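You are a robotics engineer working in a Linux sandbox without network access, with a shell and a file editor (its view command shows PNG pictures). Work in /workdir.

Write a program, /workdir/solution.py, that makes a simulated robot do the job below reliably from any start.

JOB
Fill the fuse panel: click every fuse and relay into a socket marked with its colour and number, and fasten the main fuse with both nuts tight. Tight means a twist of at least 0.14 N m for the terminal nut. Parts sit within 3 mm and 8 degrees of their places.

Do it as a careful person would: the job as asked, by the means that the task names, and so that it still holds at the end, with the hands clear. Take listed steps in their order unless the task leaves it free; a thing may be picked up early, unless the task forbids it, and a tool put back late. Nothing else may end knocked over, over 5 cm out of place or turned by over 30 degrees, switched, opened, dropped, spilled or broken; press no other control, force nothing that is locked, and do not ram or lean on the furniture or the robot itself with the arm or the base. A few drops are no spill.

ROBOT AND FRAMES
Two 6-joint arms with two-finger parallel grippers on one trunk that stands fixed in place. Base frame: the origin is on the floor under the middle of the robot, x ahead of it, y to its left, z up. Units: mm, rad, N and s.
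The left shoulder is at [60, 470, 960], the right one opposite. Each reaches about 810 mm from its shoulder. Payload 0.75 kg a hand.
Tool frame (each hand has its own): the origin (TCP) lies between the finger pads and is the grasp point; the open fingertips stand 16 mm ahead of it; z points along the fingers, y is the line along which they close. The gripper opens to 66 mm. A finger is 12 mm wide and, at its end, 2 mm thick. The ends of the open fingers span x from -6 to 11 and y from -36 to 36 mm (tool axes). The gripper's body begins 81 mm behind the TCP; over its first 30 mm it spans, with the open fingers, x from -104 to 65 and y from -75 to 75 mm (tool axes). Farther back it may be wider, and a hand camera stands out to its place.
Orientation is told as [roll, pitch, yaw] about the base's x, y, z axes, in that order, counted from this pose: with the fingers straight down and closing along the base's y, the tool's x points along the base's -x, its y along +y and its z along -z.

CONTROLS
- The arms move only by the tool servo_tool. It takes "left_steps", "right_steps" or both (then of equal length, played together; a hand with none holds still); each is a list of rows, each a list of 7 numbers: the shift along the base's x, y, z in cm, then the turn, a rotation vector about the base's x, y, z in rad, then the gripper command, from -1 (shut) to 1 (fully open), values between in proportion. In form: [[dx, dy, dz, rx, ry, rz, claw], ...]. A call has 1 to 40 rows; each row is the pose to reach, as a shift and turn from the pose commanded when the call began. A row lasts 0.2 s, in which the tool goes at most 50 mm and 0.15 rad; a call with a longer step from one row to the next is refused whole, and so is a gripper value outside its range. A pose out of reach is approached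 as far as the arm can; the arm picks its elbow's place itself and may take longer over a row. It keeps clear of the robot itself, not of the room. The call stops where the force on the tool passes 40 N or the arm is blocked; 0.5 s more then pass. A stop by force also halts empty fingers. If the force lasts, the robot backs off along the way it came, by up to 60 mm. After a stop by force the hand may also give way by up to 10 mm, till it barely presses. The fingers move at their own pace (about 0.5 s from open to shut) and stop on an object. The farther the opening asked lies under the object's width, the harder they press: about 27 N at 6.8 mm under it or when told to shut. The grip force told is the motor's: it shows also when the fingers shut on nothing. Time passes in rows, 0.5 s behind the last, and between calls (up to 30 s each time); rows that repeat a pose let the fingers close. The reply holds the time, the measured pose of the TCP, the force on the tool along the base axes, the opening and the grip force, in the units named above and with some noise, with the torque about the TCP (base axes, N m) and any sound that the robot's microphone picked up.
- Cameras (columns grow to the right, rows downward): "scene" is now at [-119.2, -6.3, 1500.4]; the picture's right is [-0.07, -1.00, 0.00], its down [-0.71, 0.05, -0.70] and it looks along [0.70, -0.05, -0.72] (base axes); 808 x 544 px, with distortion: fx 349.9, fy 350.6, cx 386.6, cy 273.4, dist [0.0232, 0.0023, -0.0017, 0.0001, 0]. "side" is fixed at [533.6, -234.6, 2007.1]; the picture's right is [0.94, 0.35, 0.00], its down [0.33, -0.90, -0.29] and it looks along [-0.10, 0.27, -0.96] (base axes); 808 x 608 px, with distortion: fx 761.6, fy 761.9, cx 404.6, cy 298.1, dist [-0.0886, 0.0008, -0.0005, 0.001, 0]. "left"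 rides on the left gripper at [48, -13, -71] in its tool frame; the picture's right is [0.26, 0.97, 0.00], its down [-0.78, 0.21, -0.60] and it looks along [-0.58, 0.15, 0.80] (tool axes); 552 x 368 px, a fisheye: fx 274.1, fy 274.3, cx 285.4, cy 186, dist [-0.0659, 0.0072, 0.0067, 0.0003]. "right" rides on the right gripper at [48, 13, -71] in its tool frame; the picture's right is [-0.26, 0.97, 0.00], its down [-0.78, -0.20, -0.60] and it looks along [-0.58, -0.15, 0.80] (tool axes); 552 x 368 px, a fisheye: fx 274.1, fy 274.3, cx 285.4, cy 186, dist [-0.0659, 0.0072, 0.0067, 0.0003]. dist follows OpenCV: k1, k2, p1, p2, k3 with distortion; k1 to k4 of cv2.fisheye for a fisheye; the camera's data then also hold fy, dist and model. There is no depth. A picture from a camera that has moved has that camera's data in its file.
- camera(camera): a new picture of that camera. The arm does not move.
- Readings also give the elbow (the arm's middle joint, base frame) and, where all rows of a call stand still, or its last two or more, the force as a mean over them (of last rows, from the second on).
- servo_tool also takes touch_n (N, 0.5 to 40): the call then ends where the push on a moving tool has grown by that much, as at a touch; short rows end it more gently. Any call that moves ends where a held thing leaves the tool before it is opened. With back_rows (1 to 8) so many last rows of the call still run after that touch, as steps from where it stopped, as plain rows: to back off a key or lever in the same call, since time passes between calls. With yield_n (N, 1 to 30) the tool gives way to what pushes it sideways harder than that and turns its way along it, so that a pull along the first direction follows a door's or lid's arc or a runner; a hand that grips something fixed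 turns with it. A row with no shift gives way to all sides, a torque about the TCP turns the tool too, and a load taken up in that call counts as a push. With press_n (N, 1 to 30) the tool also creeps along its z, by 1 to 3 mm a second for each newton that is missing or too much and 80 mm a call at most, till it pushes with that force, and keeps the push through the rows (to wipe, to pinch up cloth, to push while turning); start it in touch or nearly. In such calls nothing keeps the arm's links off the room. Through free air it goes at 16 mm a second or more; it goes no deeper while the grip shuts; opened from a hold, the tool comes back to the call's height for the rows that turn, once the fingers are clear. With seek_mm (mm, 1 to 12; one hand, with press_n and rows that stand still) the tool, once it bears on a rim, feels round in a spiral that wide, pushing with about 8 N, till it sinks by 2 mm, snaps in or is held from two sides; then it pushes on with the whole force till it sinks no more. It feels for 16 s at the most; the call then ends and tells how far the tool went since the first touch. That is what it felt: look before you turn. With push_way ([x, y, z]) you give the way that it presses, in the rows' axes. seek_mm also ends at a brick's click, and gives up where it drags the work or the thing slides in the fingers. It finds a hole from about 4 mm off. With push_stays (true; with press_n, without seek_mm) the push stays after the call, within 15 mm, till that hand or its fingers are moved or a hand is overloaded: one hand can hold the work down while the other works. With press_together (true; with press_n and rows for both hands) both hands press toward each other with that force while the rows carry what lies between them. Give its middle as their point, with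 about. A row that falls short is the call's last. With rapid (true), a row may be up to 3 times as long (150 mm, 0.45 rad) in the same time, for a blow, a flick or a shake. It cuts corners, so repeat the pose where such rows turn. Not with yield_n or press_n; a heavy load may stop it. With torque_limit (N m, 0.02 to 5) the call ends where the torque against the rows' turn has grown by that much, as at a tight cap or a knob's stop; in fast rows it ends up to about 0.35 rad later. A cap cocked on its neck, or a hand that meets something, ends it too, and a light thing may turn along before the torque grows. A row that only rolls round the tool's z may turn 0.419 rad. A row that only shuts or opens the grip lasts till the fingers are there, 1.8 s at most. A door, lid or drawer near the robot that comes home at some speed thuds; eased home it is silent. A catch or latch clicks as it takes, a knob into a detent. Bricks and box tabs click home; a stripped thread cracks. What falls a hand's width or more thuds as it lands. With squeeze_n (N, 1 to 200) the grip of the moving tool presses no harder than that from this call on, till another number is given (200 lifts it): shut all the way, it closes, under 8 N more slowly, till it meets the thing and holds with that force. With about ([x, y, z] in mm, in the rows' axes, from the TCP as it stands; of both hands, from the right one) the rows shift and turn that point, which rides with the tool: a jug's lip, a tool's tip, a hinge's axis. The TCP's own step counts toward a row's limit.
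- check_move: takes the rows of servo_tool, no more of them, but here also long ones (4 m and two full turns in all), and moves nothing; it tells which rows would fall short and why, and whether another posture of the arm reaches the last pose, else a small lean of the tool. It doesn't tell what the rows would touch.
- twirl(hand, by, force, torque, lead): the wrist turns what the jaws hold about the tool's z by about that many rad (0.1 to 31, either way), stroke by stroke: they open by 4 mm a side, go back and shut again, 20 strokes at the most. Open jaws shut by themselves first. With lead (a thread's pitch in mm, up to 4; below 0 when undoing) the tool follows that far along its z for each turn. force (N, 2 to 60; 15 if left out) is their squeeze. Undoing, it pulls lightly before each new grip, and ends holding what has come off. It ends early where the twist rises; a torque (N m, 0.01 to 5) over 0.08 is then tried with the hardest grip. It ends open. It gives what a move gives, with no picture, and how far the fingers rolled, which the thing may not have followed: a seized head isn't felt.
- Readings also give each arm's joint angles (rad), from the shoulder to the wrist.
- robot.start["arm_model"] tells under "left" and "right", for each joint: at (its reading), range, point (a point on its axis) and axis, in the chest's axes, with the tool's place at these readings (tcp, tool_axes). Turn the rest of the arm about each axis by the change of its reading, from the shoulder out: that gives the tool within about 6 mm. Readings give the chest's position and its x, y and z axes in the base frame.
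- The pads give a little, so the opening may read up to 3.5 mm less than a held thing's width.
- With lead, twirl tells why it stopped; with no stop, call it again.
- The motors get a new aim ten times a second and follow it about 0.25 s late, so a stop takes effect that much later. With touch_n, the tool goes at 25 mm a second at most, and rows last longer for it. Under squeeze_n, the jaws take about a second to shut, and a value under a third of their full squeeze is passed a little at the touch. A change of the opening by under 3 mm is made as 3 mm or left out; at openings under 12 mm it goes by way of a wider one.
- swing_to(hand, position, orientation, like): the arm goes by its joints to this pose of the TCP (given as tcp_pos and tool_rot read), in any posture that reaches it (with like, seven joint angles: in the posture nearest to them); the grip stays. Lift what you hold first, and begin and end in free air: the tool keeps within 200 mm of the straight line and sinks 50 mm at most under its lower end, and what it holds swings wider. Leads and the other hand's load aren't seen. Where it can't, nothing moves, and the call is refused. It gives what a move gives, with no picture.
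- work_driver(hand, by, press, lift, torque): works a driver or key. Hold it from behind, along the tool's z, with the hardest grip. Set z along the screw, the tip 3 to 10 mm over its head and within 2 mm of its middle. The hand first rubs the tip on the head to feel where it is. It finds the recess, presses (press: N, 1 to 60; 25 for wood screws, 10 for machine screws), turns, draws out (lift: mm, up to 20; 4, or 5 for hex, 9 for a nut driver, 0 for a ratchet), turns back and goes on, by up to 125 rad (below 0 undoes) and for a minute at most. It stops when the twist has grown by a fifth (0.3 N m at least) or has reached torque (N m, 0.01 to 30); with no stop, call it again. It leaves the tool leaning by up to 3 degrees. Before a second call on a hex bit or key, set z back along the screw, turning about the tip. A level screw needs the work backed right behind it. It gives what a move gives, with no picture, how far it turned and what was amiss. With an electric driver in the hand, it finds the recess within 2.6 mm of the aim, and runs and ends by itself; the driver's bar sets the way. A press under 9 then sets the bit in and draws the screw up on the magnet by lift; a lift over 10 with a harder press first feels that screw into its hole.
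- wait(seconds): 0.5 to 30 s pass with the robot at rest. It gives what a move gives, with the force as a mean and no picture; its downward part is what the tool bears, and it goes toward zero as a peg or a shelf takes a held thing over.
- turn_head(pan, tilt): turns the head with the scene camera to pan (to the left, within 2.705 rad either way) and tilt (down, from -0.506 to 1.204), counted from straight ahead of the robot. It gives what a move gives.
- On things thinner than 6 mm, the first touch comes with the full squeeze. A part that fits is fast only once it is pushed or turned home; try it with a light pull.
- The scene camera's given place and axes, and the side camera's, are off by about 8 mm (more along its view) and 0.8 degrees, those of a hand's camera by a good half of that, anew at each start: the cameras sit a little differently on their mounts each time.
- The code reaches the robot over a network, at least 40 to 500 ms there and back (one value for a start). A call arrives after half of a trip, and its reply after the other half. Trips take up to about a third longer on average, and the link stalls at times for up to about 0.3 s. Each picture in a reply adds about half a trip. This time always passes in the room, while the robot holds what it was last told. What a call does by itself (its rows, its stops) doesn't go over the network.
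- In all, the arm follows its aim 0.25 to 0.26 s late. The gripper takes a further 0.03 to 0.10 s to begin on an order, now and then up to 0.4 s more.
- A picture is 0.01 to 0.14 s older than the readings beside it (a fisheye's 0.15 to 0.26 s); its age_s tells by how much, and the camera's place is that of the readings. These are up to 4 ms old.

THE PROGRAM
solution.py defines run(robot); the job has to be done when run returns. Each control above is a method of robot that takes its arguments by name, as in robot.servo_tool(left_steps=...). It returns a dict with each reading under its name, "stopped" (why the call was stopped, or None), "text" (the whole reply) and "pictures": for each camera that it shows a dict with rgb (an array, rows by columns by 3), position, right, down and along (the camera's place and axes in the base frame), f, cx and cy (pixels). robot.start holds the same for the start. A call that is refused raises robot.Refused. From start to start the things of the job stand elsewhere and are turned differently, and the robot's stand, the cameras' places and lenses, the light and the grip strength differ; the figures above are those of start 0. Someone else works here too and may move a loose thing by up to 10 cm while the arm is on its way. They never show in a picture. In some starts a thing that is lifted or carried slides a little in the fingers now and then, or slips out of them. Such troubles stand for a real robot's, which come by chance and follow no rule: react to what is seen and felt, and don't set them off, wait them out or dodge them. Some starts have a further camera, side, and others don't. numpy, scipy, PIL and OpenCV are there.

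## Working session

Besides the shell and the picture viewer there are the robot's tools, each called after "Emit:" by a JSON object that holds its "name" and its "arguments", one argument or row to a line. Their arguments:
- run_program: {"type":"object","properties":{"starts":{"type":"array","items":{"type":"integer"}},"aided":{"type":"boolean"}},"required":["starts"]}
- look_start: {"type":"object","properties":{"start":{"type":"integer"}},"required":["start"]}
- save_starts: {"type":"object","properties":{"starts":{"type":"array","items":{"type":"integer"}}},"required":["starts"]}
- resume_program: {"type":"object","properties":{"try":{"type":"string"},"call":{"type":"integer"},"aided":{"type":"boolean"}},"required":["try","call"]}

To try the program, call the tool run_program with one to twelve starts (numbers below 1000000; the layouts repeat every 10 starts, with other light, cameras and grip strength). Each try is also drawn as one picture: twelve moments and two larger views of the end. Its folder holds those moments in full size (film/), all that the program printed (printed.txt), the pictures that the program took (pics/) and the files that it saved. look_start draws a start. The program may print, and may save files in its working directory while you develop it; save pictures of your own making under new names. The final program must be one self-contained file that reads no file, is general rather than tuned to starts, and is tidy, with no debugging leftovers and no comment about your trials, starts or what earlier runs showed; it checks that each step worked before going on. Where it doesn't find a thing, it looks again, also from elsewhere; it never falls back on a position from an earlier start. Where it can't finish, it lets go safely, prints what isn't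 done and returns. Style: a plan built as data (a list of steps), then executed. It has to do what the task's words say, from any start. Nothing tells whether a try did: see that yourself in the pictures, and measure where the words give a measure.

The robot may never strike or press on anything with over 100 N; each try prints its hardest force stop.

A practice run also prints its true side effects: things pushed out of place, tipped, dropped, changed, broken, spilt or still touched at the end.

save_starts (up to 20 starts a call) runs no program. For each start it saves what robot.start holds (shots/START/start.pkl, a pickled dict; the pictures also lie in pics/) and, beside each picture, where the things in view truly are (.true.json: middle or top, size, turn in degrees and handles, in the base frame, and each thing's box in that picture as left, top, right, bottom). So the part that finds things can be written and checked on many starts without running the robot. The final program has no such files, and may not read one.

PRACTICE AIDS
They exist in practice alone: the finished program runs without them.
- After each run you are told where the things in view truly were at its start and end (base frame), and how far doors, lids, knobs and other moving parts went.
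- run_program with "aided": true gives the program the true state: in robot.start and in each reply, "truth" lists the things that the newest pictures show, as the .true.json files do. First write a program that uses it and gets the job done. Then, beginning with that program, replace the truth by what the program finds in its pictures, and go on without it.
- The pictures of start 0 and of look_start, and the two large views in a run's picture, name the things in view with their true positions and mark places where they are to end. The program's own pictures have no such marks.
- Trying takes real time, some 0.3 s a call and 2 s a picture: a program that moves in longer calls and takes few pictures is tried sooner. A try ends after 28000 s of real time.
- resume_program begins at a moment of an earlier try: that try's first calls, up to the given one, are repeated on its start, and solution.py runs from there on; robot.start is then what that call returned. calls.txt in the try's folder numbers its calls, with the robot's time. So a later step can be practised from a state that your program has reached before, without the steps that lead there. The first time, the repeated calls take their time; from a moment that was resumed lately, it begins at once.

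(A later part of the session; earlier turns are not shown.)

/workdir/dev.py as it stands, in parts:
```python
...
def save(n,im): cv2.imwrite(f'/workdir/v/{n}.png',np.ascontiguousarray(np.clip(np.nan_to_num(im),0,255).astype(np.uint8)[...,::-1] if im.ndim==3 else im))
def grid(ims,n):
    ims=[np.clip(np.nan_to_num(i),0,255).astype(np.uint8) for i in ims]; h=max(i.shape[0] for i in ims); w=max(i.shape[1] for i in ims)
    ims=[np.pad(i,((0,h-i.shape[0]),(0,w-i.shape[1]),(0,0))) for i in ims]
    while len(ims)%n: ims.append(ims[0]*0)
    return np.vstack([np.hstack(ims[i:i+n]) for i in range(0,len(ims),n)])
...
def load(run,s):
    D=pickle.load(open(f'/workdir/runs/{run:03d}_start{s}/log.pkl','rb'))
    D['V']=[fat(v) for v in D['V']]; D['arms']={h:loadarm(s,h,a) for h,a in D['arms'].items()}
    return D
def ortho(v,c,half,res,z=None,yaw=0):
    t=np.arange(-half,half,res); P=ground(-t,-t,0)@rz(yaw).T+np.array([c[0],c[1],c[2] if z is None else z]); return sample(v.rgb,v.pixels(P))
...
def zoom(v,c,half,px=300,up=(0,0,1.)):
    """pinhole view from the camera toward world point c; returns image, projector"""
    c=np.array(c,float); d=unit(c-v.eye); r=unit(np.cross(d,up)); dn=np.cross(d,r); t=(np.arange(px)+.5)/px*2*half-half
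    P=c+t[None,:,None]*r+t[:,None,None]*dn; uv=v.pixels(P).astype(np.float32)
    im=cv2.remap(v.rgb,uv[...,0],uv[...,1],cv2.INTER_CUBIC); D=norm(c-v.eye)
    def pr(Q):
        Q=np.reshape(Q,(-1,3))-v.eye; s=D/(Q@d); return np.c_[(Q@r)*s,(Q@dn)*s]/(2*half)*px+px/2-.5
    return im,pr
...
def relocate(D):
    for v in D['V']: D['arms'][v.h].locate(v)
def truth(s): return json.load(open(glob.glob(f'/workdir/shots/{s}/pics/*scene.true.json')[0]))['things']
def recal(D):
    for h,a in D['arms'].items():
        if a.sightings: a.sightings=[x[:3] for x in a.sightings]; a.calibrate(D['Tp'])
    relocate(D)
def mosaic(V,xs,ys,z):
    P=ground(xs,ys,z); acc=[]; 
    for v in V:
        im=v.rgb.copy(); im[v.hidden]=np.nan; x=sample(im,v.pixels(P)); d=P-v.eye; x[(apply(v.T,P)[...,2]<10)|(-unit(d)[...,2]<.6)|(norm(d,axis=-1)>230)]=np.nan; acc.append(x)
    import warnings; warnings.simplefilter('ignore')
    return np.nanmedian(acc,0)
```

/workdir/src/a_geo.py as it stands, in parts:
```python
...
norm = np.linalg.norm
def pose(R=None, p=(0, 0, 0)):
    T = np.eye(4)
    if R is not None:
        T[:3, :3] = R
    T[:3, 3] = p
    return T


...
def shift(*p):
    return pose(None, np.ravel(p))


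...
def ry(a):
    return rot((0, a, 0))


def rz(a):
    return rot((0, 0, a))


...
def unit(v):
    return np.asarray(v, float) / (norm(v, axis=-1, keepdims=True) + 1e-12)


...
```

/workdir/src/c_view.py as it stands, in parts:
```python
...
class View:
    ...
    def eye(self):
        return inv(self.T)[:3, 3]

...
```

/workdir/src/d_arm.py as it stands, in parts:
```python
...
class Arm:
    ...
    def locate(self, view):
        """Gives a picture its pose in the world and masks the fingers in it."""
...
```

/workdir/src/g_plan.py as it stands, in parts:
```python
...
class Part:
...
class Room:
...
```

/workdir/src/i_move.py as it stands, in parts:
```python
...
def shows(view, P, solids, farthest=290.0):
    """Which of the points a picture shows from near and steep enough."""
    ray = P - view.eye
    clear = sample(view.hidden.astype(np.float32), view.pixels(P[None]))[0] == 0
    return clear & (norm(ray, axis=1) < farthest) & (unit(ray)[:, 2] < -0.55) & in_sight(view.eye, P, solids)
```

Emit:
{"name": "run_program", "arguments": {
  "starts": [0,1,2,3,4,5,6,7,8,9]
}}

```text
start 0: the program ran to its end; ended at 238 s after 105 calls; force stops 0; side effects: none; picture: runs/012_start0/film.png
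truly, at the start (base frame, mm): main fuse middle [488.0, 298.0, 826.0], turned 145.0 degrees; green blade fuse middle [676.0, 359.0, 804.0], turned 88.0 degrees; yellow blade fuse middle [423.0, 370.0, 804.0], turned -26.0 degrees; blue blade fuse middle [625.0, 398.0, 804.0], turned 40.0 degrees; orange blade fuse middle [415.0, 210.0, 804.0], turned -42.0 degrees; yellow blade fuse middle [636.0, 201.0, 804.0], turned -175.0 degrees; red blade fuse middle [680.0, 122.0, 804.0], turned -163.0 degrees; green blade fuse middle [556.0, 459.0, 804.0], turned 11.0 degrees; orange blade fuse middle [553.0, 384.0, 804.0], turned 107.0 degrees; pink cartridge fuse middle [514.0, -87.0, 819.0], turned -97.0 degrees; yellow cartridge fuse middle [556.0, -189.0, 819.0], turned -97.0 degrees; green cartridge fuse middle [455.0, -129.0, 819.0], turned -97.0 degrees; pink cartridge fuse middle [503.0, -183.0, 819.0], turned -97.0 degrees; red cartridge fuse middle [567.0, -94.0, 819.0], turned -97.0 degrees; black relay middle [449.0, -176.0, 825.0], turned -97.0 degrees; white relay middle [562.0, -141.0, 825.0], turned -97.0 degrees
truly, at the end (base frame, mm): main fuse middle [488.0, 298.0, 826.0], turned 145.0 degrees; green blade fuse middle [676.0, 359.0, 804.0], turned 88.0 degrees; yellow blade fuse middle [423.0, 370.0, 804.0], turned -26.0 degrees; blue blade fuse middle [625.0, 398.0, 804.0], turned 40.0 degrees; orange blade fuse middle [415.0, 210.0, 804.0], turned -42.0 degrees; yellow blade fuse middle [636.0, 201.0, 804.0], turned -175.0 degrees; red blade fuse middle [680.0, 122.0, 804.0], turned -163.0 degrees; green blade fuse middle [556.0, 459.0, 804.0], turned 11.0 degrees; orange blade fuse middle [553.0, 384.0, 804.0], turned 107.0 degrees; pink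 cartridge fuse middle [514.0, -87.0, 819.0], turned -97.0 degrees; yellow cartridge fuse middle [556.0, -189.0, 819.0], turned -97.0 degrees; green cartridge fuse middle [455.0, -129.0, 819.0], turned -97.0 degrees; pink cartridge fuse middle [503.0, -183.0, 819.0], turned -97.0 degrees; red cartridge fuse middle [567.0, -94.0, 819.0], turned -97.0 degrees; black relay middle [449.0, -176.0, 825.0], turned -97.0 degrees; white relay middle [562.0, -141.0, 825.0], turned -97.0 degrees
left 9 15 20 0.74 115.1
right 9 13 16 0.6 237.6

start 1: the program ran to its end; ended at 259 s after 102 calls; force stops 0; side effects: none; picture: runs/012_start1/film.png
truly, at the start (base frame, mm): main fuse middle [600.0, 379.0, 821.0], turned 1.0 degrees; green blade fuse middle [363.0, 236.0, 804.0], turned 35.0 degrees; yellow blade fuse middle [522.0, 490.0, 804.0], turned 170.0 degrees; blue blade fuse middle [536.0, 434.0, 804.0], turned 33.0 degrees; orange blade fuse middle [353.0, 279.0, 804.0], turned 100.0 degrees; yellow blade fuse middle [465.0, 481.0, 804.0], turned -7.0 degrees; red blade fuse middle [625.0, 430.0, 804.0], turned -64.0 degrees; green blade fuse middle [391.0, 519.0, 804.0], turned 133.0 degrees; orange blade fuse middle [619.0, 220.0, 804.0], turned -150.0 degrees; pink cartridge fuse middle [496.0, -53.0, 819.0], turned -80.0 degrees; yellow cartridge fuse middle [566.0, -138.0, 819.0], turned -80.0 degrees; green cartridge fuse middle [451.0, -109.0, 819.0], turned -80.0 degrees; pink cartridge fuse middle [512.0, -147.0, 819.0], turned -80.0 degrees; red cartridge fuse middle [550.0, -44.0, 819.0], turned -80.0 degrees; black relay middle [459.0, -156.0, 825.0], turned -80.0 degrees; white relay middle [558.0, -91.0, 825.0], turned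 -80.0 degrees
truly, at the end (base frame, mm): main fuse middle [600.0, 379.0, 821.0], turned 1.0 degrees; green blade fuse middle [363.0, 236.0, 804.0], turned 35.0 degrees; yellow blade fuse middle [522.0, 490.0, 804.0], turned 170.0 degrees; blue blade fuse middle [536.0, 434.0, 804.0], turned 33.0 degrees; orange blade fuse middle [353.0, 279.0, 804.0], turned 100.0 degrees; yellow blade fuse middle [465.0, 481.0, 804.0], turned -7.0 degrees; red blade fuse middle [625.0, 430.0, 804.0], turned -64.0 degrees; green blade fuse middle [391.0, 519.0, 804.0], turned 133.0 degrees; orange blade fuse middle [619.0, 220.0, 804.0], turned -150.0 degrees; pink cartridge fuse middle [496.0, -53.0, 819.0], turned -80.0 degrees; yellow cartridge fuse middle [566.0, -138.0, 819.0], turned -80.0 degrees; green cartridge fuse middle [451.0, -109.0, 819.0], turned -80.0 degrees; pink cartridge fuse middle [512.0, -147.0, 819.0], turned -80.0 degrees; red cartridge fuse middle [550.0, -44.0, 819.0], turned -80.0 degrees; black relay middle [459.0, -156.0, 825.0], turned -80.0 degrees; white relay middle [558.0, -91.0, 825.0], turned -80.0 degrees
left 9 13 19 0.71 121.4
right 9 13 18 0.64 258.4

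start 2: the program ran to its end; ended at 238 s after 110 calls; force stops 0; side effects: none; picture: runs/012_start2/film.png
truly, at the start (base frame, mm): main fuse middle [575.0, 271.0, 826.0], turned -113.0 degrees; green blade fuse middle [582.0, 379.0, 804.0], turned 13.0 degrees; yellow blade fuse middle [645.0, 203.0, 804.0], turned 95.0 degrees; blue blade fuse middle [493.0, 454.0, 804.0], turned 178.0 degrees; orange blade fuse middle [509.0, 400.0, 804.0], turned -147.0 degrees; yellow blade fuse middle [637.0, 438.0, 804.0], turned -42.0 degrees; red blade fuse middle [450.0, 373.0, 804.0], turned 5.0 degrees; green blade fuse middle [662.0, 327.0, 804.0], turned 114.0 degrees; orange blade fuse middle [659.0, 143.0, 804.0], turned 50.0 degrees; pink cartridge fuse middle [497.0, -101.0, 819.0], turned -78.0 degrees; yellow cartridge fuse middle [570.0, -184.0, 819.0], turned -78.0 degrees; green cartridge fuse middle [455.0, -160.0, 819.0], turned -78.0 degrees; pink cartridge fuse middle [517.0, -195.0, 819.0], turned -78.0 degrees; red cartridge fuse middle [550.0, -90.0, 819.0], turned -78.0 degrees; black relay middle [465.0, -207.0, 825.0], turned -78.0 degrees; white relay middle [560.0, -137.0, 825.0], turned -78.0 degrees
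truly, at the end (base frame, mm): main fuse middle [575.0, 271.0, 826.0], turned -113.0 degrees; green blade fuse middle [582.0, 379.0, 804.0], turned 13.0 degrees; yellow blade fuse middle [645.0, 203.0, 804.0], turned 95.0 degrees; blue blade fuse middle [493.0, 454.0, 804.0], turned 178.0 degrees; orange blade fuse middle [509.0, 400.0, 804.0], turned -147.0 degrees; yellow blade fuse middle [637.0, 438.0, 804.0], turned -42.0 degrees; red blade fuse middle [450.0, 373.0, 804.0], turned 5.0 degrees; green blade fuse middle [662.0, 327.0, 804.0], turned 114.0 degrees; orange blade fuse middle [659.0, 143.0, 804.0], turned 50.0 degrees; pink cartridge fuse middle [497.0, -101.0, 819.0], turned -78.0 degrees; yellow cartridge fuse middle [570.0, -184.0, 819.0], turned -78.0 degrees; green cartridge fuse middle [455.0, -160.0, 819.0], turned -78.0 degrees; pink cartridge fuse middle [517.0, -195.0, 819.0], turned -78.0 degrees; red cartridge fuse middle [550.0, -90.0, 819.0], turned -78.0 degrees; black relay middle [465.0, -207.0, 825.0], turned -78.0 degrees; white relay middle [560.0, -137.0, 825.0], turned -78.0 degrees
left 9 15 21 1.27 104.1
right 9 14 19 1.04 237.7

start 3: the program ran to its end; ended at 258 s after 111 calls; force stops 0; side effects: none; picture: runs/012_start3/film.png
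truly, at the start (base frame, mm): main fuse middle [545.0, 200.0, 826.0], turned -15.0 degrees; green blade fuse middle [544.0, 320.0, 804.0], turned 163.0 degrees; yellow blade fuse middle [456.0, 181.0, 804.0], turned -27.0 degrees; blue blade fuse middle [500.0, 318.0, 804.0], turned -25.0 degrees; orange blade fuse middle [458.0, 110.0, 804.0], turned 118.0 degrees; yellow blade fuse middle [702.0, 108.0, 804.0], turned -55.0 degrees; red blade fuse middle [553.0, 411.0, 804.0], turned -49.0 degrees; green blade fuse middle [646.0, 382.0, 804.0], turned -88.0 degrees; orange blade fuse middle [589.0, 331.0, 804.0], turned -46.0 degrees; pink cartridge fuse middle [553.0, -159.0, 819.0], turned -93.0 degrees; yellow cartridge fuse middle [602.0, -257.0, 819.0], turned -93.0 degrees; green cartridge fuse middle [497.0, -204.0, 819.0], turned -93.0 degrees; pink cartridge fuse middle [548.0, -255.0, 819.0], turned -93.0 degrees; red cartridge fuse middle [607.0, -161.0, 819.0], turned -93.0 degrees; black relay middle [494.0, -252.0, 825.0], turned -93.0 degrees; white relay middle [604.0, -209.0, 825.0], turned -93.0 degrees
truly, at the end (base frame, mm): main fuse middle [545.0, 200.0, 826.0], turned -15.0 degrees; green blade fuse middle [544.0, 320.0, 804.0], turned 163.0 degrees; yellow blade fuse middle [456.0, 181.0, 804.0], turned -27.0 degrees; blue blade fuse middle [500.0, 318.0, 804.0], turned -25.0 degrees; orange blade fuse middle [458.0, 110.0, 804.0], turned 118.0 degrees; yellow blade fuse middle [702.0, 108.0, 804.0], turned -55.0 degrees; red blade fuse middle [553.0, 411.0, 804.0], turned -49.0 degrees; green blade fuse middle [646.0, 382.0, 804.0], turned -88.0 degrees; orange blade fuse middle [589.0, 331.0, 804.0], turned -46.0 degrees; pink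 cartridge fuse middle [553.0, -159.0, 819.0], turned -93.0 degrees; yellow cartridge fuse middle [602.0, -257.0, 819.0], turned -93.0 degrees; green cartridge fuse middle [497.0, -204.0, 819.0], turned -93.0 degrees; pink cartridge fuse middle [548.0, -255.0, 819.0], turned -93.0 degrees; red cartridge fuse middle [607.0, -161.0, 819.0], turned -93.0 degrees; black relay middle [494.0, -252.0, 825.0], turned -93.0 degrees; white relay middle [604.0, -209.0, 825.0], turned -93.0 degrees
left 9 14 20 0.98 125.7
right 9 14 18 1.09 257.2

start 4: the program ran to its end; ended at 239 s after 99 calls; force stops 0; side effects: none; picture: runs/012_start4/film.png
truly, at the start (base frame, mm): main fuse middle [568.0, 294.0, 826.0], turned 160.0 degrees; green blade fuse middle [609.0, 225.0, 804.0], turned -152.0 degrees; yellow blade fuse middle [627.0, 367.0, 804.0], turned -180.0 degrees; blue blade fuse middle [478.0, 451.0, 804.0], turned 49.0 degrees; orange blade fuse middle [591.0, 465.0, 804.0], turned -88.0 degrees; yellow blade fuse middle [607.0, 166.0, 804.0], turned 9.0 degrees; red blade fuse middle [427.0, 494.0, 804.0], turned 102.0 degrees; green blade fuse middle [360.0, 240.0, 804.0], turned 92.0 degrees; orange blade fuse middle [358.0, 400.0, 804.0], turned 75.0 degrees; pink cartridge fuse middle [474.0, -42.0, 819.0], turned -98.0 degrees; yellow cartridge fuse middle [514.0, -145.0, 819.0], turned -98.0 degrees; green cartridge fuse middle [413.0, -82.0, 819.0], turned -98.0 degrees; pink cartridge fuse middle [460.0, -137.0, 819.0], turned -98.0 degrees; red cartridge fuse middle [527.0, -50.0, 819.0], turned -98.0 degrees; black relay middle [407.0, -130.0, 825.0], turned -98.0 degrees; white relay middle [520.0, -98.0, 825.0], turned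 -98.0 degrees
truly, at the end (base frame, mm): main fuse middle [568.0, 294.0, 826.0], turned 160.0 degrees; green blade fuse middle [609.0, 225.0, 804.0], turned -152.0 degrees; yellow blade fuse middle [627.0, 367.0, 804.0], turned -180.0 degrees; blue blade fuse middle [478.0, 451.0, 804.0], turned 49.0 degrees; orange blade fuse middle [591.0, 465.0, 804.0], turned -88.0 degrees; yellow blade fuse middle [607.0, 166.0, 804.0], turned 9.0 degrees; red blade fuse middle [427.0, 494.0, 804.0], turned 102.0 degrees; green blade fuse middle [360.0, 240.0, 804.0], turned 92.0 degrees; orange blade fuse middle [358.0, 400.0, 804.0], turned 75.0 degrees; pink cartridge fuse middle [474.0, -42.0, 819.0], turned -98.0 degrees; yellow cartridge fuse middle [514.0, -145.0, 819.0], turned -98.0 degrees; green cartridge fuse middle [413.0, -82.0, 819.0], turned -98.0 degrees; pink cartridge fuse middle [460.0, -137.0, 819.0], turned -98.0 degrees; red cartridge fuse middle [527.0, -50.0, 819.0], turned -98.0 degrees; black relay middle [407.0, -130.0, 825.0], turned -98.0 degrees; white relay middle [520.0, -98.0, 825.0], turned -98.0 degrees
left 9 12 17 0.68 111.0
right 9 13 19 0.8 238.7

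start 5: the program ran to its end; ended at 228 s after 103 calls; force stops 0; side effects: none; picture: runs/012_start5/film.png
truly, at the start (base frame, mm): main fuse middle [663.0, 322.0, 818.0], turned -161.0 degrees; green blade fuse middle [399.0, 216.0, 804.0], turned -52.0 degrees; yellow blade fuse middle [411.0, 294.0, 804.0], turned 134.0 degrees; blue blade fuse middle [537.0, 382.0, 804.0], turned -55.0 degrees; orange blade fuse middle [640.0, 384.0, 804.0], turned 56.0 degrees; yellow blade fuse middle [446.0, 463.0, 804.0], turned -109.0 degrees; red blade fuse middle [591.0, 467.0, 804.0], turned 169.0 degrees; green blade fuse middle [461.0, 397.0, 804.0], turned 46.0 degrees; orange blade fuse middle [459.0, 226.0, 808.0], turned -90.0 degrees; pink cartridge fuse middle [497.0, -92.0, 819.0], turned -83.0 degrees; yellow cartridge fuse middle [562.0, -181.0, 819.0], turned -83.0 degrees; green cartridge fuse middle [449.0, -146.0, 819.0], turned -83.0 degrees; pink cartridge fuse middle [509.0, -187.0, 819.0], turned -83.0 degrees; red cartridge fuse middle [551.0, -85.0, 819.0], turned -83.0 degrees; black relay middle [455.0, -193.0, 825.0], turned -83.0 degrees; white relay middle [557.0, -133.0, 825.0], turned -83.0 degrees
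truly, at the end (base frame, mm): main fuse middle [663.0, 322.0, 818.0], turned -161.0 degrees; green blade fuse middle [399.0, 216.0, 804.0], turned -52.0 degrees; yellow blade fuse middle [411.0, 294.0, 804.0], turned 134.0 degrees; blue blade fuse middle [537.0, 382.0, 804.0], turned -55.0 degrees; orange blade fuse middle [640.0, 384.0, 804.0], turned 56.0 degrees; yellow blade fuse middle [446.0, 463.0, 804.0], turned -109.0 degrees; red blade fuse middle [591.0, 467.0, 804.0], turned 169.0 degrees; green blade fuse middle [461.0, 397.0, 804.0], turned 46.0 degrees; orange blade fuse middle [459.0, 226.0, 808.0], turned -90.0 degrees; pink cartridge fuse middle [497.0, -92.0, 819.0], turned -83.0 degrees; yellow cartridge fuse middle [562.0, -181.0, 819.0], turned -83.0 degrees; green cartridge fuse middle [449.0, -146.0, 819.0], turned -83.0 degrees; pink cartridge fuse middle [509.0, -187.0, 819.0], turned -83.0 degrees; red cartridge fuse middle [551.0, -85.0, 819.0], turned -83.0 degrees; black relay middle [455.0, -193.0, 825.0], turned -83.0 degrees; white relay middle [557.0, -133.0, 825.0], turned -83.0 degrees
left 9 14 16 1.01 105.8
right 9 13 17 0.86 227.4

start 6: the program ran to its end; ended at 248 s after 107 calls; force stops 0; side effects: none; picture: runs/012_start6/film.png
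truly, at the start (base frame, mm): main fuse middle [618.0, 217.0, 807.0], turned 75.0 degrees; green blade fuse middle [499.0, 421.0, 804.0], turned 162.0 degrees; yellow blade fuse middle [357.0, 292.0, 804.0], turned 136.0 degrees; blue blade fuse middle [578.0, 464.0, 804.0], turned -89.0 degrees; orange blade fuse middle [524.0, 475.0, 804.0], turned -14.0 degrees; yellow blade fuse middle [438.0, 420.0, 804.0], turned 57.0 degrees; red blade fuse middle [379.0, 488.0, 804.0], turned -95.0 degrees; green blade fuse middle [563.0, 420.0, 804.0], turned 165.0 degrees; orange blade fuse middle [359.0, 192.0, 804.0], turned -66.0 degrees; pink cartridge fuse middle [508.0, -53.0, 819.0], turned -82.0 degrees; yellow cartridge fuse middle [575.0, -140.0, 819.0], turned -82.0 degrees; green cartridge fuse middle [461.0, -108.0, 819.0], turned -82.0 degrees; pink cartridge fuse middle [521.0, -148.0, 819.0], turned -82.0 degrees; red cartridge fuse middle [561.0, -45.0, 819.0], turned -82.0 degrees; black relay middle [468.0, -155.0, 825.0], turned -82.0 degrees; white relay middle [568.0, -93.0, 825.0], turned -82.0 degrees
truly, at the end (base frame, mm): main fuse middle [618.0, 217.0, 807.0], turned 75.0 degrees; green blade fuse middle [499.0, 421.0, 804.0], turned 162.0 degrees; yellow blade fuse middle [357.0, 292.0, 804.0], turned 136.0 degrees; blue blade fuse middle [578.0, 464.0, 804.0], turned -89.0 degrees; orange blade fuse middle [524.0, 475.0, 804.0], turned -14.0 degrees; yellow blade fuse middle [438.0, 420.0, 804.0], turned 57.0 degrees; red blade fuse middle [379.0, 488.0, 804.0], turned -95.0 degrees; green blade fuse middle [563.0, 420.0, 804.0], turned 165.0 degrees; orange blade fuse middle [359.0, 192.0, 804.0], turned -66.0 degrees; pink cartridge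 fuse middle [508.0, -53.0, 819.0], turned -82.0 degrees; yellow cartridge fuse middle [575.0, -140.0, 819.0], turned -82.0 degrees; green cartridge fuse middle [461.0, -108.0, 819.0], turned -82.0 degrees; pink cartridge fuse middle [521.0, -148.0, 819.0], turned -82.0 degrees; red cartridge fuse middle [561.0, -45.0, 819.0], turned -82.0 degrees; black relay middle [468.0, -155.0, 825.0], turned -82.0 degrees; white relay middle [568.0, -93.0, 825.0], turned -82.0 degrees
left 9 15 19 1.03 126.7
right 9 13 17 1.13 248.1

start 7: the program ran to its end; ended at 288 s after 116 calls; force stops 0; side effects: none; picture: runs/012_start7/film.png
truly, at the start (base frame, mm): main fuse middle [610.0, 314.0, 818.0], turned -7.0 degrees; green blade fuse middle [588.0, 443.0, 804.0], turned -167.0 degrees; yellow blade fuse middle [627.0, 165.0, 804.0], turned 171.0 degrees; blue blade fuse middle [364.0, 408.0, 804.0], turned 118.0 degrees; orange blade fuse middle [518.0, 430.0, 804.0], turned 157.0 degrees; yellow blade fuse middle [390.0, 482.0, 804.0], turned 104.0 degrees; red blade fuse middle [530.0, 508.0, 804.0], turned -10.0 degrees; green blade fuse middle [626.0, 390.0, 804.0], turned 0.0 degrees; orange blade fuse middle [424.0, 276.0, 804.0], turned -33.0 degrees; pink cartridge fuse middle [538.0, -43.0, 819.0], turned -86.0 degrees; yellow cartridge fuse middle [600.0, -134.0, 819.0], turned -86.0 degrees; green cartridge fuse middle [488.0, -95.0, 819.0], turned -86.0 degrees; pink cartridge fuse middle [546.0, -138.0, 819.0], turned -86.0 degrees; red cartridge fuse middle [592.0, -38.0, 819.0], turned -86.0 degrees; black relay middle [492.0, -143.0, 825.0], turned -86.0 degrees; white relay middle [596.0, -86.0, 825.0], turned -86.0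 degrees
truly, at the end (base frame, mm): main fuse middle [610.0, 314.0, 818.0], turned -7.0 degrees; green blade fuse middle [588.0, 443.0, 804.0], turned -167.0 degrees; yellow blade fuse middle [627.0, 165.0, 804.0], turned 171.0 degrees; blue blade fuse middle [364.0, 408.0, 804.0], turned 118.0 degrees; orange blade fuse middle [518.0, 430.0, 804.0], turned 157.0 degrees; yellow blade fuse middle [390.0, 482.0, 804.0], turned 104.0 degrees; red blade fuse middle [530.0, 508.0, 804.0], turned -10.0 degrees; green blade fuse middle [626.0, 390.0, 804.0], turned 0.0 degrees; orange blade fuse middle [424.0, 276.0, 804.0], turned -33.0 degrees; pink cartridge fuse middle [538.0, -43.0, 819.0], turned -86.0 degrees; yellow cartridge fuse middle [600.0, -134.0, 819.0], turned -86.0 degrees; green cartridge fuse middle [488.0, -95.0, 819.0], turned -86.0 degrees; pink cartridge fuse middle [546.0, -138.0, 819.0], turned -86.0 degrees; red cartridge fuse middle [592.0, -38.0, 819.0], turned -86.0 degrees; black relay middle [492.0, -143.0, 825.0], turned -86.0 degrees; white relay middle [596.0, -86.0, 825.0], turned -86.0 degrees
left 9 18 20 0.83 134.0
right 9 15 19 0.73 287.9

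start 8: the program ran to its end; ended at 246 s after 107 calls; force stops 0; side effects: none; picture: runs/012_start8/film.png
truly, at the start (base frame, mm): main fuse middle [430.0, 329.0, 826.0], turned 101.0 degrees; green blade fuse middle [431.0, 458.0, 804.0], turned -13.0 degrees; yellow blade fuse middle [369.0, 473.0, 804.0], turned -131.0 degrees; blue blade fuse middle [548.0, 471.0, 804.0], turned -64.0 degrees; orange blade fuse middle [615.0, 216.0, 804.0], turned -20.0 degrees; yellow blade fuse middle [489.0, 475.0, 804.0], turned -138.0 degrees; red blade fuse middle [610.0, 371.0, 804.0], turned 171.0 degrees; green blade fuse middle [595.0, 263.0, 804.0], turned -128.0 degrees; orange blade fuse middle [358.0, 192.0, 804.0], turned 83.0 degrees; pink cartridge fuse middle [488.0, -29.0, 819.0], turned -90.0 degrees; yellow cartridge fuse middle [541.0, -126.0, 819.0], turned -90.0 degrees; green cartridge fuse middle [434.0, -77.0, 819.0], turned -90.0 degrees; pink cartridge fuse middle [487.0, -125.0, 819.0], turned -90.0 degrees; red cartridge fuse middle [542.0, -30.0, 819.0], turned -90.0 degrees; black relay middle [433.0, -125.0, 825.0], turned -90.0 degrees; white relay middle [542.0, -78.0, 825.0], turned -90.0 degrees
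truly, at the end (base frame, mm): main fuse middle [430.0, 329.0, 826.0], turned 101.0 degrees; green blade fuse middle [431.0, 458.0, 804.0], turned -13.0 degrees; yellow blade fuse middle [369.0, 473.0, 804.0], turned -131.0 degrees; blue blade fuse middle [548.0, 471.0, 804.0], turned -64.0 degrees; orange blade fuse middle [615.0, 216.0, 804.0], turned -20.0 degrees; yellow blade fuse middle [489.0, 475.0, 804.0], turned -138.0 degrees; red blade fuse middle [610.0, 371.0, 804.0], turned 171.0 degrees; green blade fuse middle [595.0, 263.0, 804.0], turned -128.0 degrees; orange blade fuse middle [358.0, 192.0, 804.0], turned 83.0 degrees; pink cartridge fuse middle [488.0, -29.0, 819.0], turned -90.0 degrees; yellow cartridge fuse middle [541.0, -126.0, 819.0], turned -90.0 degrees; green cartridge fuse middle [434.0, -77.0, 819.0], turned -90.0 degrees; pink cartridge fuse middle [487.0, -125.0, 819.0], turned -90.0 degrees; red cartridge fuse middle [542.0, -30.0, 819.0], turned -90.0 degrees; black relay middle [433.0, -125.0, 825.0], turned -90.0 degrees; white relay middle [542.0, -78.0, 825.0], turned -90.0 degrees
left 9 15 20 0.73 114.2
right 9 14 17 0.87 245.4

start 9: the program ran to its end; ended at 262 s after 104 calls; force stops 0; side effects: none; picture: runs/012_start9/film.png
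truly, at the start (base frame, mm): main fuse middle [514.0, 346.0, 826.0], turned 3.0 degrees; green blade fuse middle [485.0, 527.0, 804.0], turned -23.0 degrees; yellow blade fuse middle [609.0, 214.0, 804.0], turned 148.0 degrees; blue blade fuse middle [620.0, 404.0, 804.0], turned -65.0 degrees; orange blade fuse middle [598.0, 272.0, 804.0], turned -171.0 degrees; yellow blade fuse middle [348.0, 386.0, 804.0], turned -5.0 degrees; red blade fuse middle [384.0, 447.0, 804.0], turned -107.0 degrees; green blade fuse middle [488.0, 466.0, 804.0], turned 30.0 degrees; orange blade fuse middle [549.0, 435.0, 804.0], turned -161.0 degrees; pink cartridge fuse middle [493.0, -55.0, 819.0], turned -85.0 degrees; yellow cartridge fuse middle [555.0, -146.0, 819.0], turned -85.0 degrees; green cartridge fuse middle [443.0, -108.0, 819.0], turned -85.0 degrees; pink cartridge fuse middle [501.0, -151.0, 819.0], turned -85.0 degrees; red cartridge fuse middle [547.0, -50.0, 819.0], turned -85.0 degrees; black relay middle [448.0, -155.0, 825.0], turned -85.0 degrees; white relay middle [551.0, -98.0, 825.0], turned -85.0 degrees
truly, at the end (base frame, mm): main fuse middle [514.0, 346.0, 826.0], turned 3.0 degrees; green blade fuse middle [485.0, 527.0, 804.0], turned -23.0 degrees; yellow blade fuse middle [609.0, 214.0, 804.0], turned 148.0 degrees; blue blade fuse middle [620.0, 404.0, 804.0], turned -65.0 degrees; orange blade fuse middle [598.0, 272.0, 804.0], turned -171.0 degrees; yellow blade fuse middle [348.0, 386.0, 804.0], turned -5.0 degrees; red blade fuse middle [384.0, 447.0, 804.0], turned -107.0 degrees; green blade fuse middle [488.0, 466.0, 804.0], turned 30.0 degrees; orange blade fuse middle [549.0, 435.0, 804.0], turned -161.0 degrees; pink cartridge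 fuse middle [493.0, -55.0, 819.0], turned -85.0 degrees; yellow cartridge fuse middle [555.0, -146.0, 819.0], turned -85.0 degrees; green cartridge fuse middle [443.0, -108.0, 819.0], turned -85.0 degrees; pink cartridge fuse middle [501.0, -151.0, 819.0], turned -85.0 degrees; red cartridge fuse middle [547.0, -50.0, 819.0], turned -85.0 degrees; black relay middle [448.0, -155.0, 825.0], turned -85.0 degrees; white relay middle [551.0, -98.0, 825.0], turned -85.0 degrees
left 9 13 19 0.8 133.5
right 9 13 19 0.67 261.1
```

```bash
cd /workdir
cat > t13.py <<'E'
from dev import *
ims=[]
for s in map(int,sys.argv[1:]):
    D=load(12,s); V=[v for v in D['V'] if v.tag=='survey']
    ims.append(mosaic(V,np.arange(210,-170,-1.2),np.arange(460,-340,-1.2),-15))
save('a',grid(ims,2))
E
python t13.py 0 1 2 3 4 5 6 7 8 9
```

```text
(no output)
```

View /workdir/v/a.png

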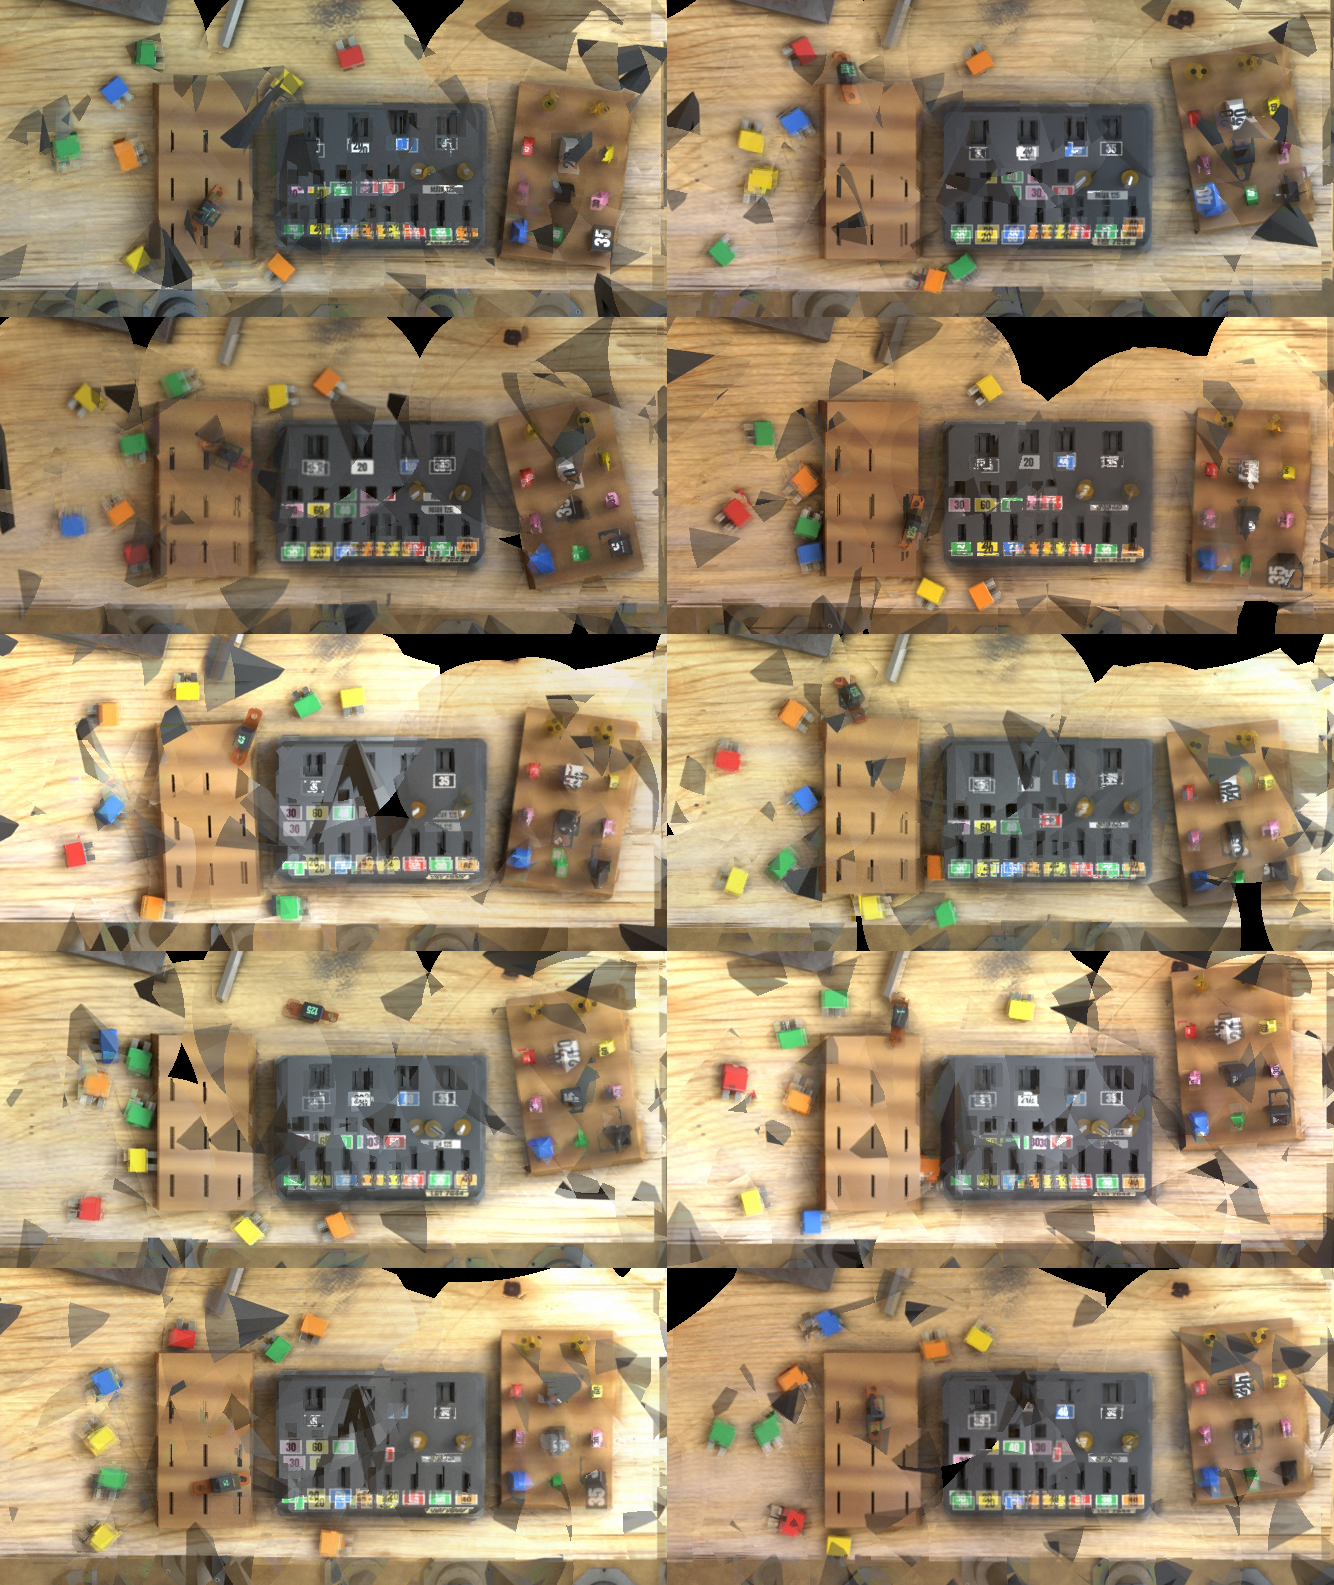

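```bash
cd /workdir; python - <<'E'
s=open('dev.py').read()
s=s.replace('''    return D
def ortho''','''    for v in D['V']:
        if hasattr(v,'h'): T,tool=v.T,v.tool; D['arms'][v.h].locate(v); v.T,v.tool=T,tool
    return D
CENTRE={s:((478,132) if s in(1,4,6,7,8,9) else (573,31) if s==3 else (530,82)) for s in range(10)}
def true_parts(s):
    parts=[]
    for t in truth(s%10):
        k=t['name'].split(); kind='main' if k[0]=='main' else k[1]; c=np.array(t['centre'])-(*CENTRE[s%10],830); yaw=np.radians(t['yaw'])
        if kind=='blade': T=pose(rz(yaw)@ry(np.pi/2)@rz(np.pi/2),c+(0,0,.5))@shift(0,0,-5)
        elif kind=='main': T=pose(rz(yaw),c-(0,0,7))
        else: T=pose(rz(yaw+np.pi/2),(*c[:2],-25 if kind=='cartridge' else -11))
        parts.append(Part(kind,'black' if kind=='main' else k[0],T))
    g=[p for p in parts if p.name=='green cartridge'][0]; F=pose(g.T[:3,:3],g.T[:3,3]*(1,1,0))
    parts+=[Part('relay','blue',F@shift(0,48,-11)),Part('relay','black',F@shift(54,0,-11)),Part('nut','brass',F@shift(163,32,-11)),Part('nut','brass',F@shift(163,-32,-11))]
    return parts,F@shift(77,0,0)
def best_views(V,c,n=2,solids=()):
    ok=[v for v in V if shows(v,np.array([c]),solids,330)[0]]
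    return sorted(ok,key=lambda v:norm(v.eye-c)/-unit(c-v.eye)[2])[:n]
def ortho''')
open('dev.py','w').write(s)
E
cat > t14.py <<'E'
from dev import *
ims=[]
for s,names in ((1,('black main','brass nut')),(5,('black main','orange blade','brass nut')),(7,('black main','orange blade','brass nut')),(4,('white relay','brass nut')),(2,('black relay','brass nut'))):
    D=load(12,s); P,_=true_parts(s)
    for n in names:
        p=[p for p in P if p.name==n][-1]
        for v in best_views(D['V'],p.middle,2): ims.append(zoom(v,p.middle,45,220,up=(1,0,0.))[0])
save('a',grid(ims,6))
E
python t14.py
```

```text
(no output)
```

View /workdir/v/a.png

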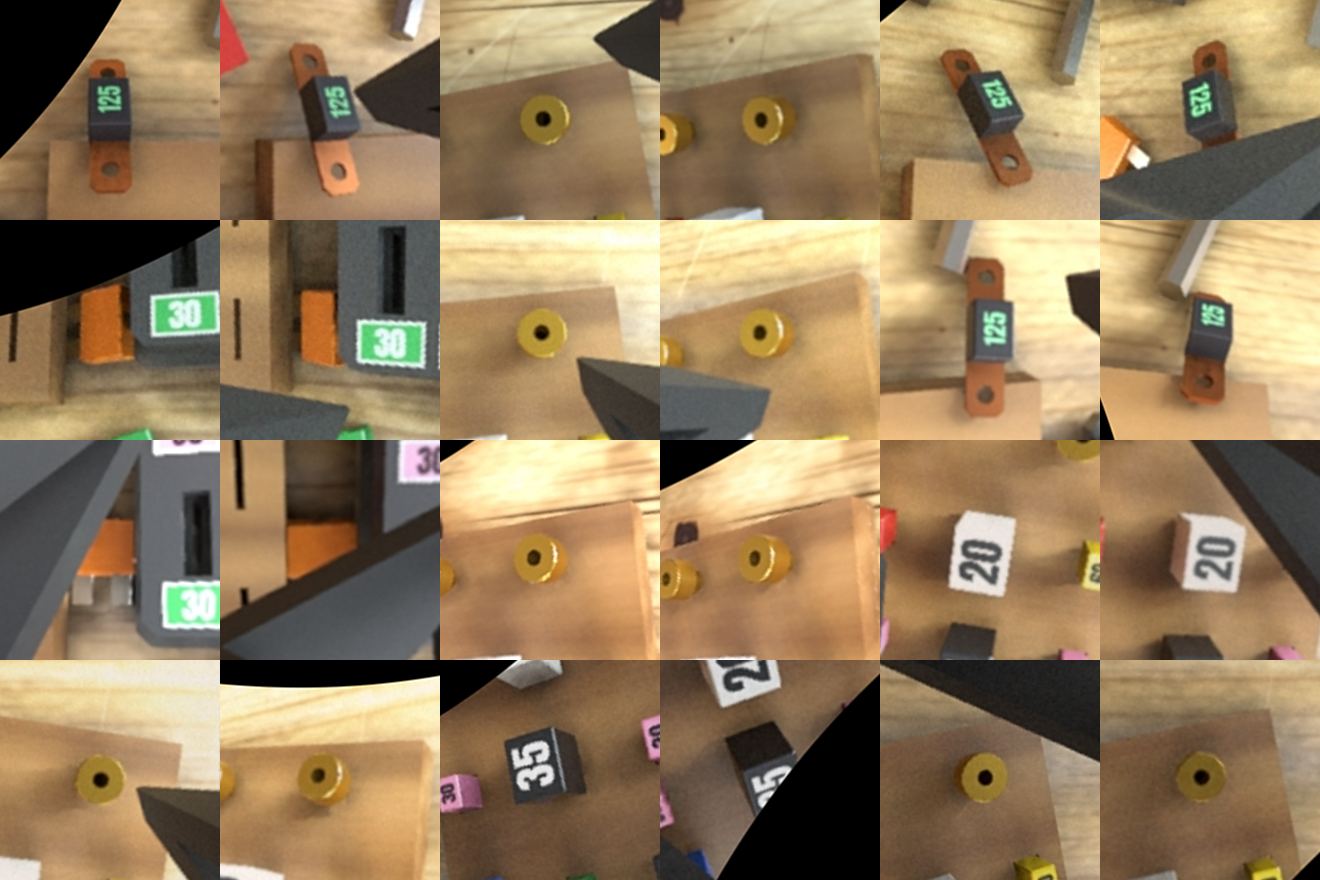

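```bash
cd /workdir; cat > t15.py <<'E'
from dev import *
ims=[]
for s in (5,7):
    D=load(12,s); P,_=true_parts(s); print([t for t in truth(s) if t['name'].startswith('orange')][-1])
    p=[p for p in P if p.name=='orange blade'][-1]
    V=[v for v in D['V'] if shows(v,np.array([p.middle+(0,0,8)]),[Room().panel],400)[0]]
    V=sorted(V,key=lambda v:norm(v.eye-p.middle))[:4]
    for v in V: ims.append(zoom(v,p.middle,35,320,up=(1,0,0.))[0]); print(v.eye.round())
    while len(ims)%4: ims.append(ims[0]*0)
save('a',grid(ims,4))
E
python t15.py
```

```text
{'name': 'orange blade fuse', 'centre': [459.0, 226.0, 808.0], 'size': [9.0, 29.0, 34.0], 'yaw': -90.0, 'tilt': 64, 'foot_top_z': [796.0, 819.0], 'box': [378, 346, 390, 355]}
[ 36. 207. 107.]
[-50.  54. 157.]
[-116.   89.  168.]
[-27.  70. 180.]
{'name': 'orange blade fuse', 'centre': [424.0, 276.0, 804.0], 'size': [9.0, 29.0, 34.0], 'yaw': -33.0, 'tilt': 90, 'foot_top_z': [800.0, 809.0], 'box': [327, 304, 339, 316]}
[-76. 100. 165.]
[ 37. 220. 138.]
[-187.  183.  118.]
[-83. 263. 152.]
```

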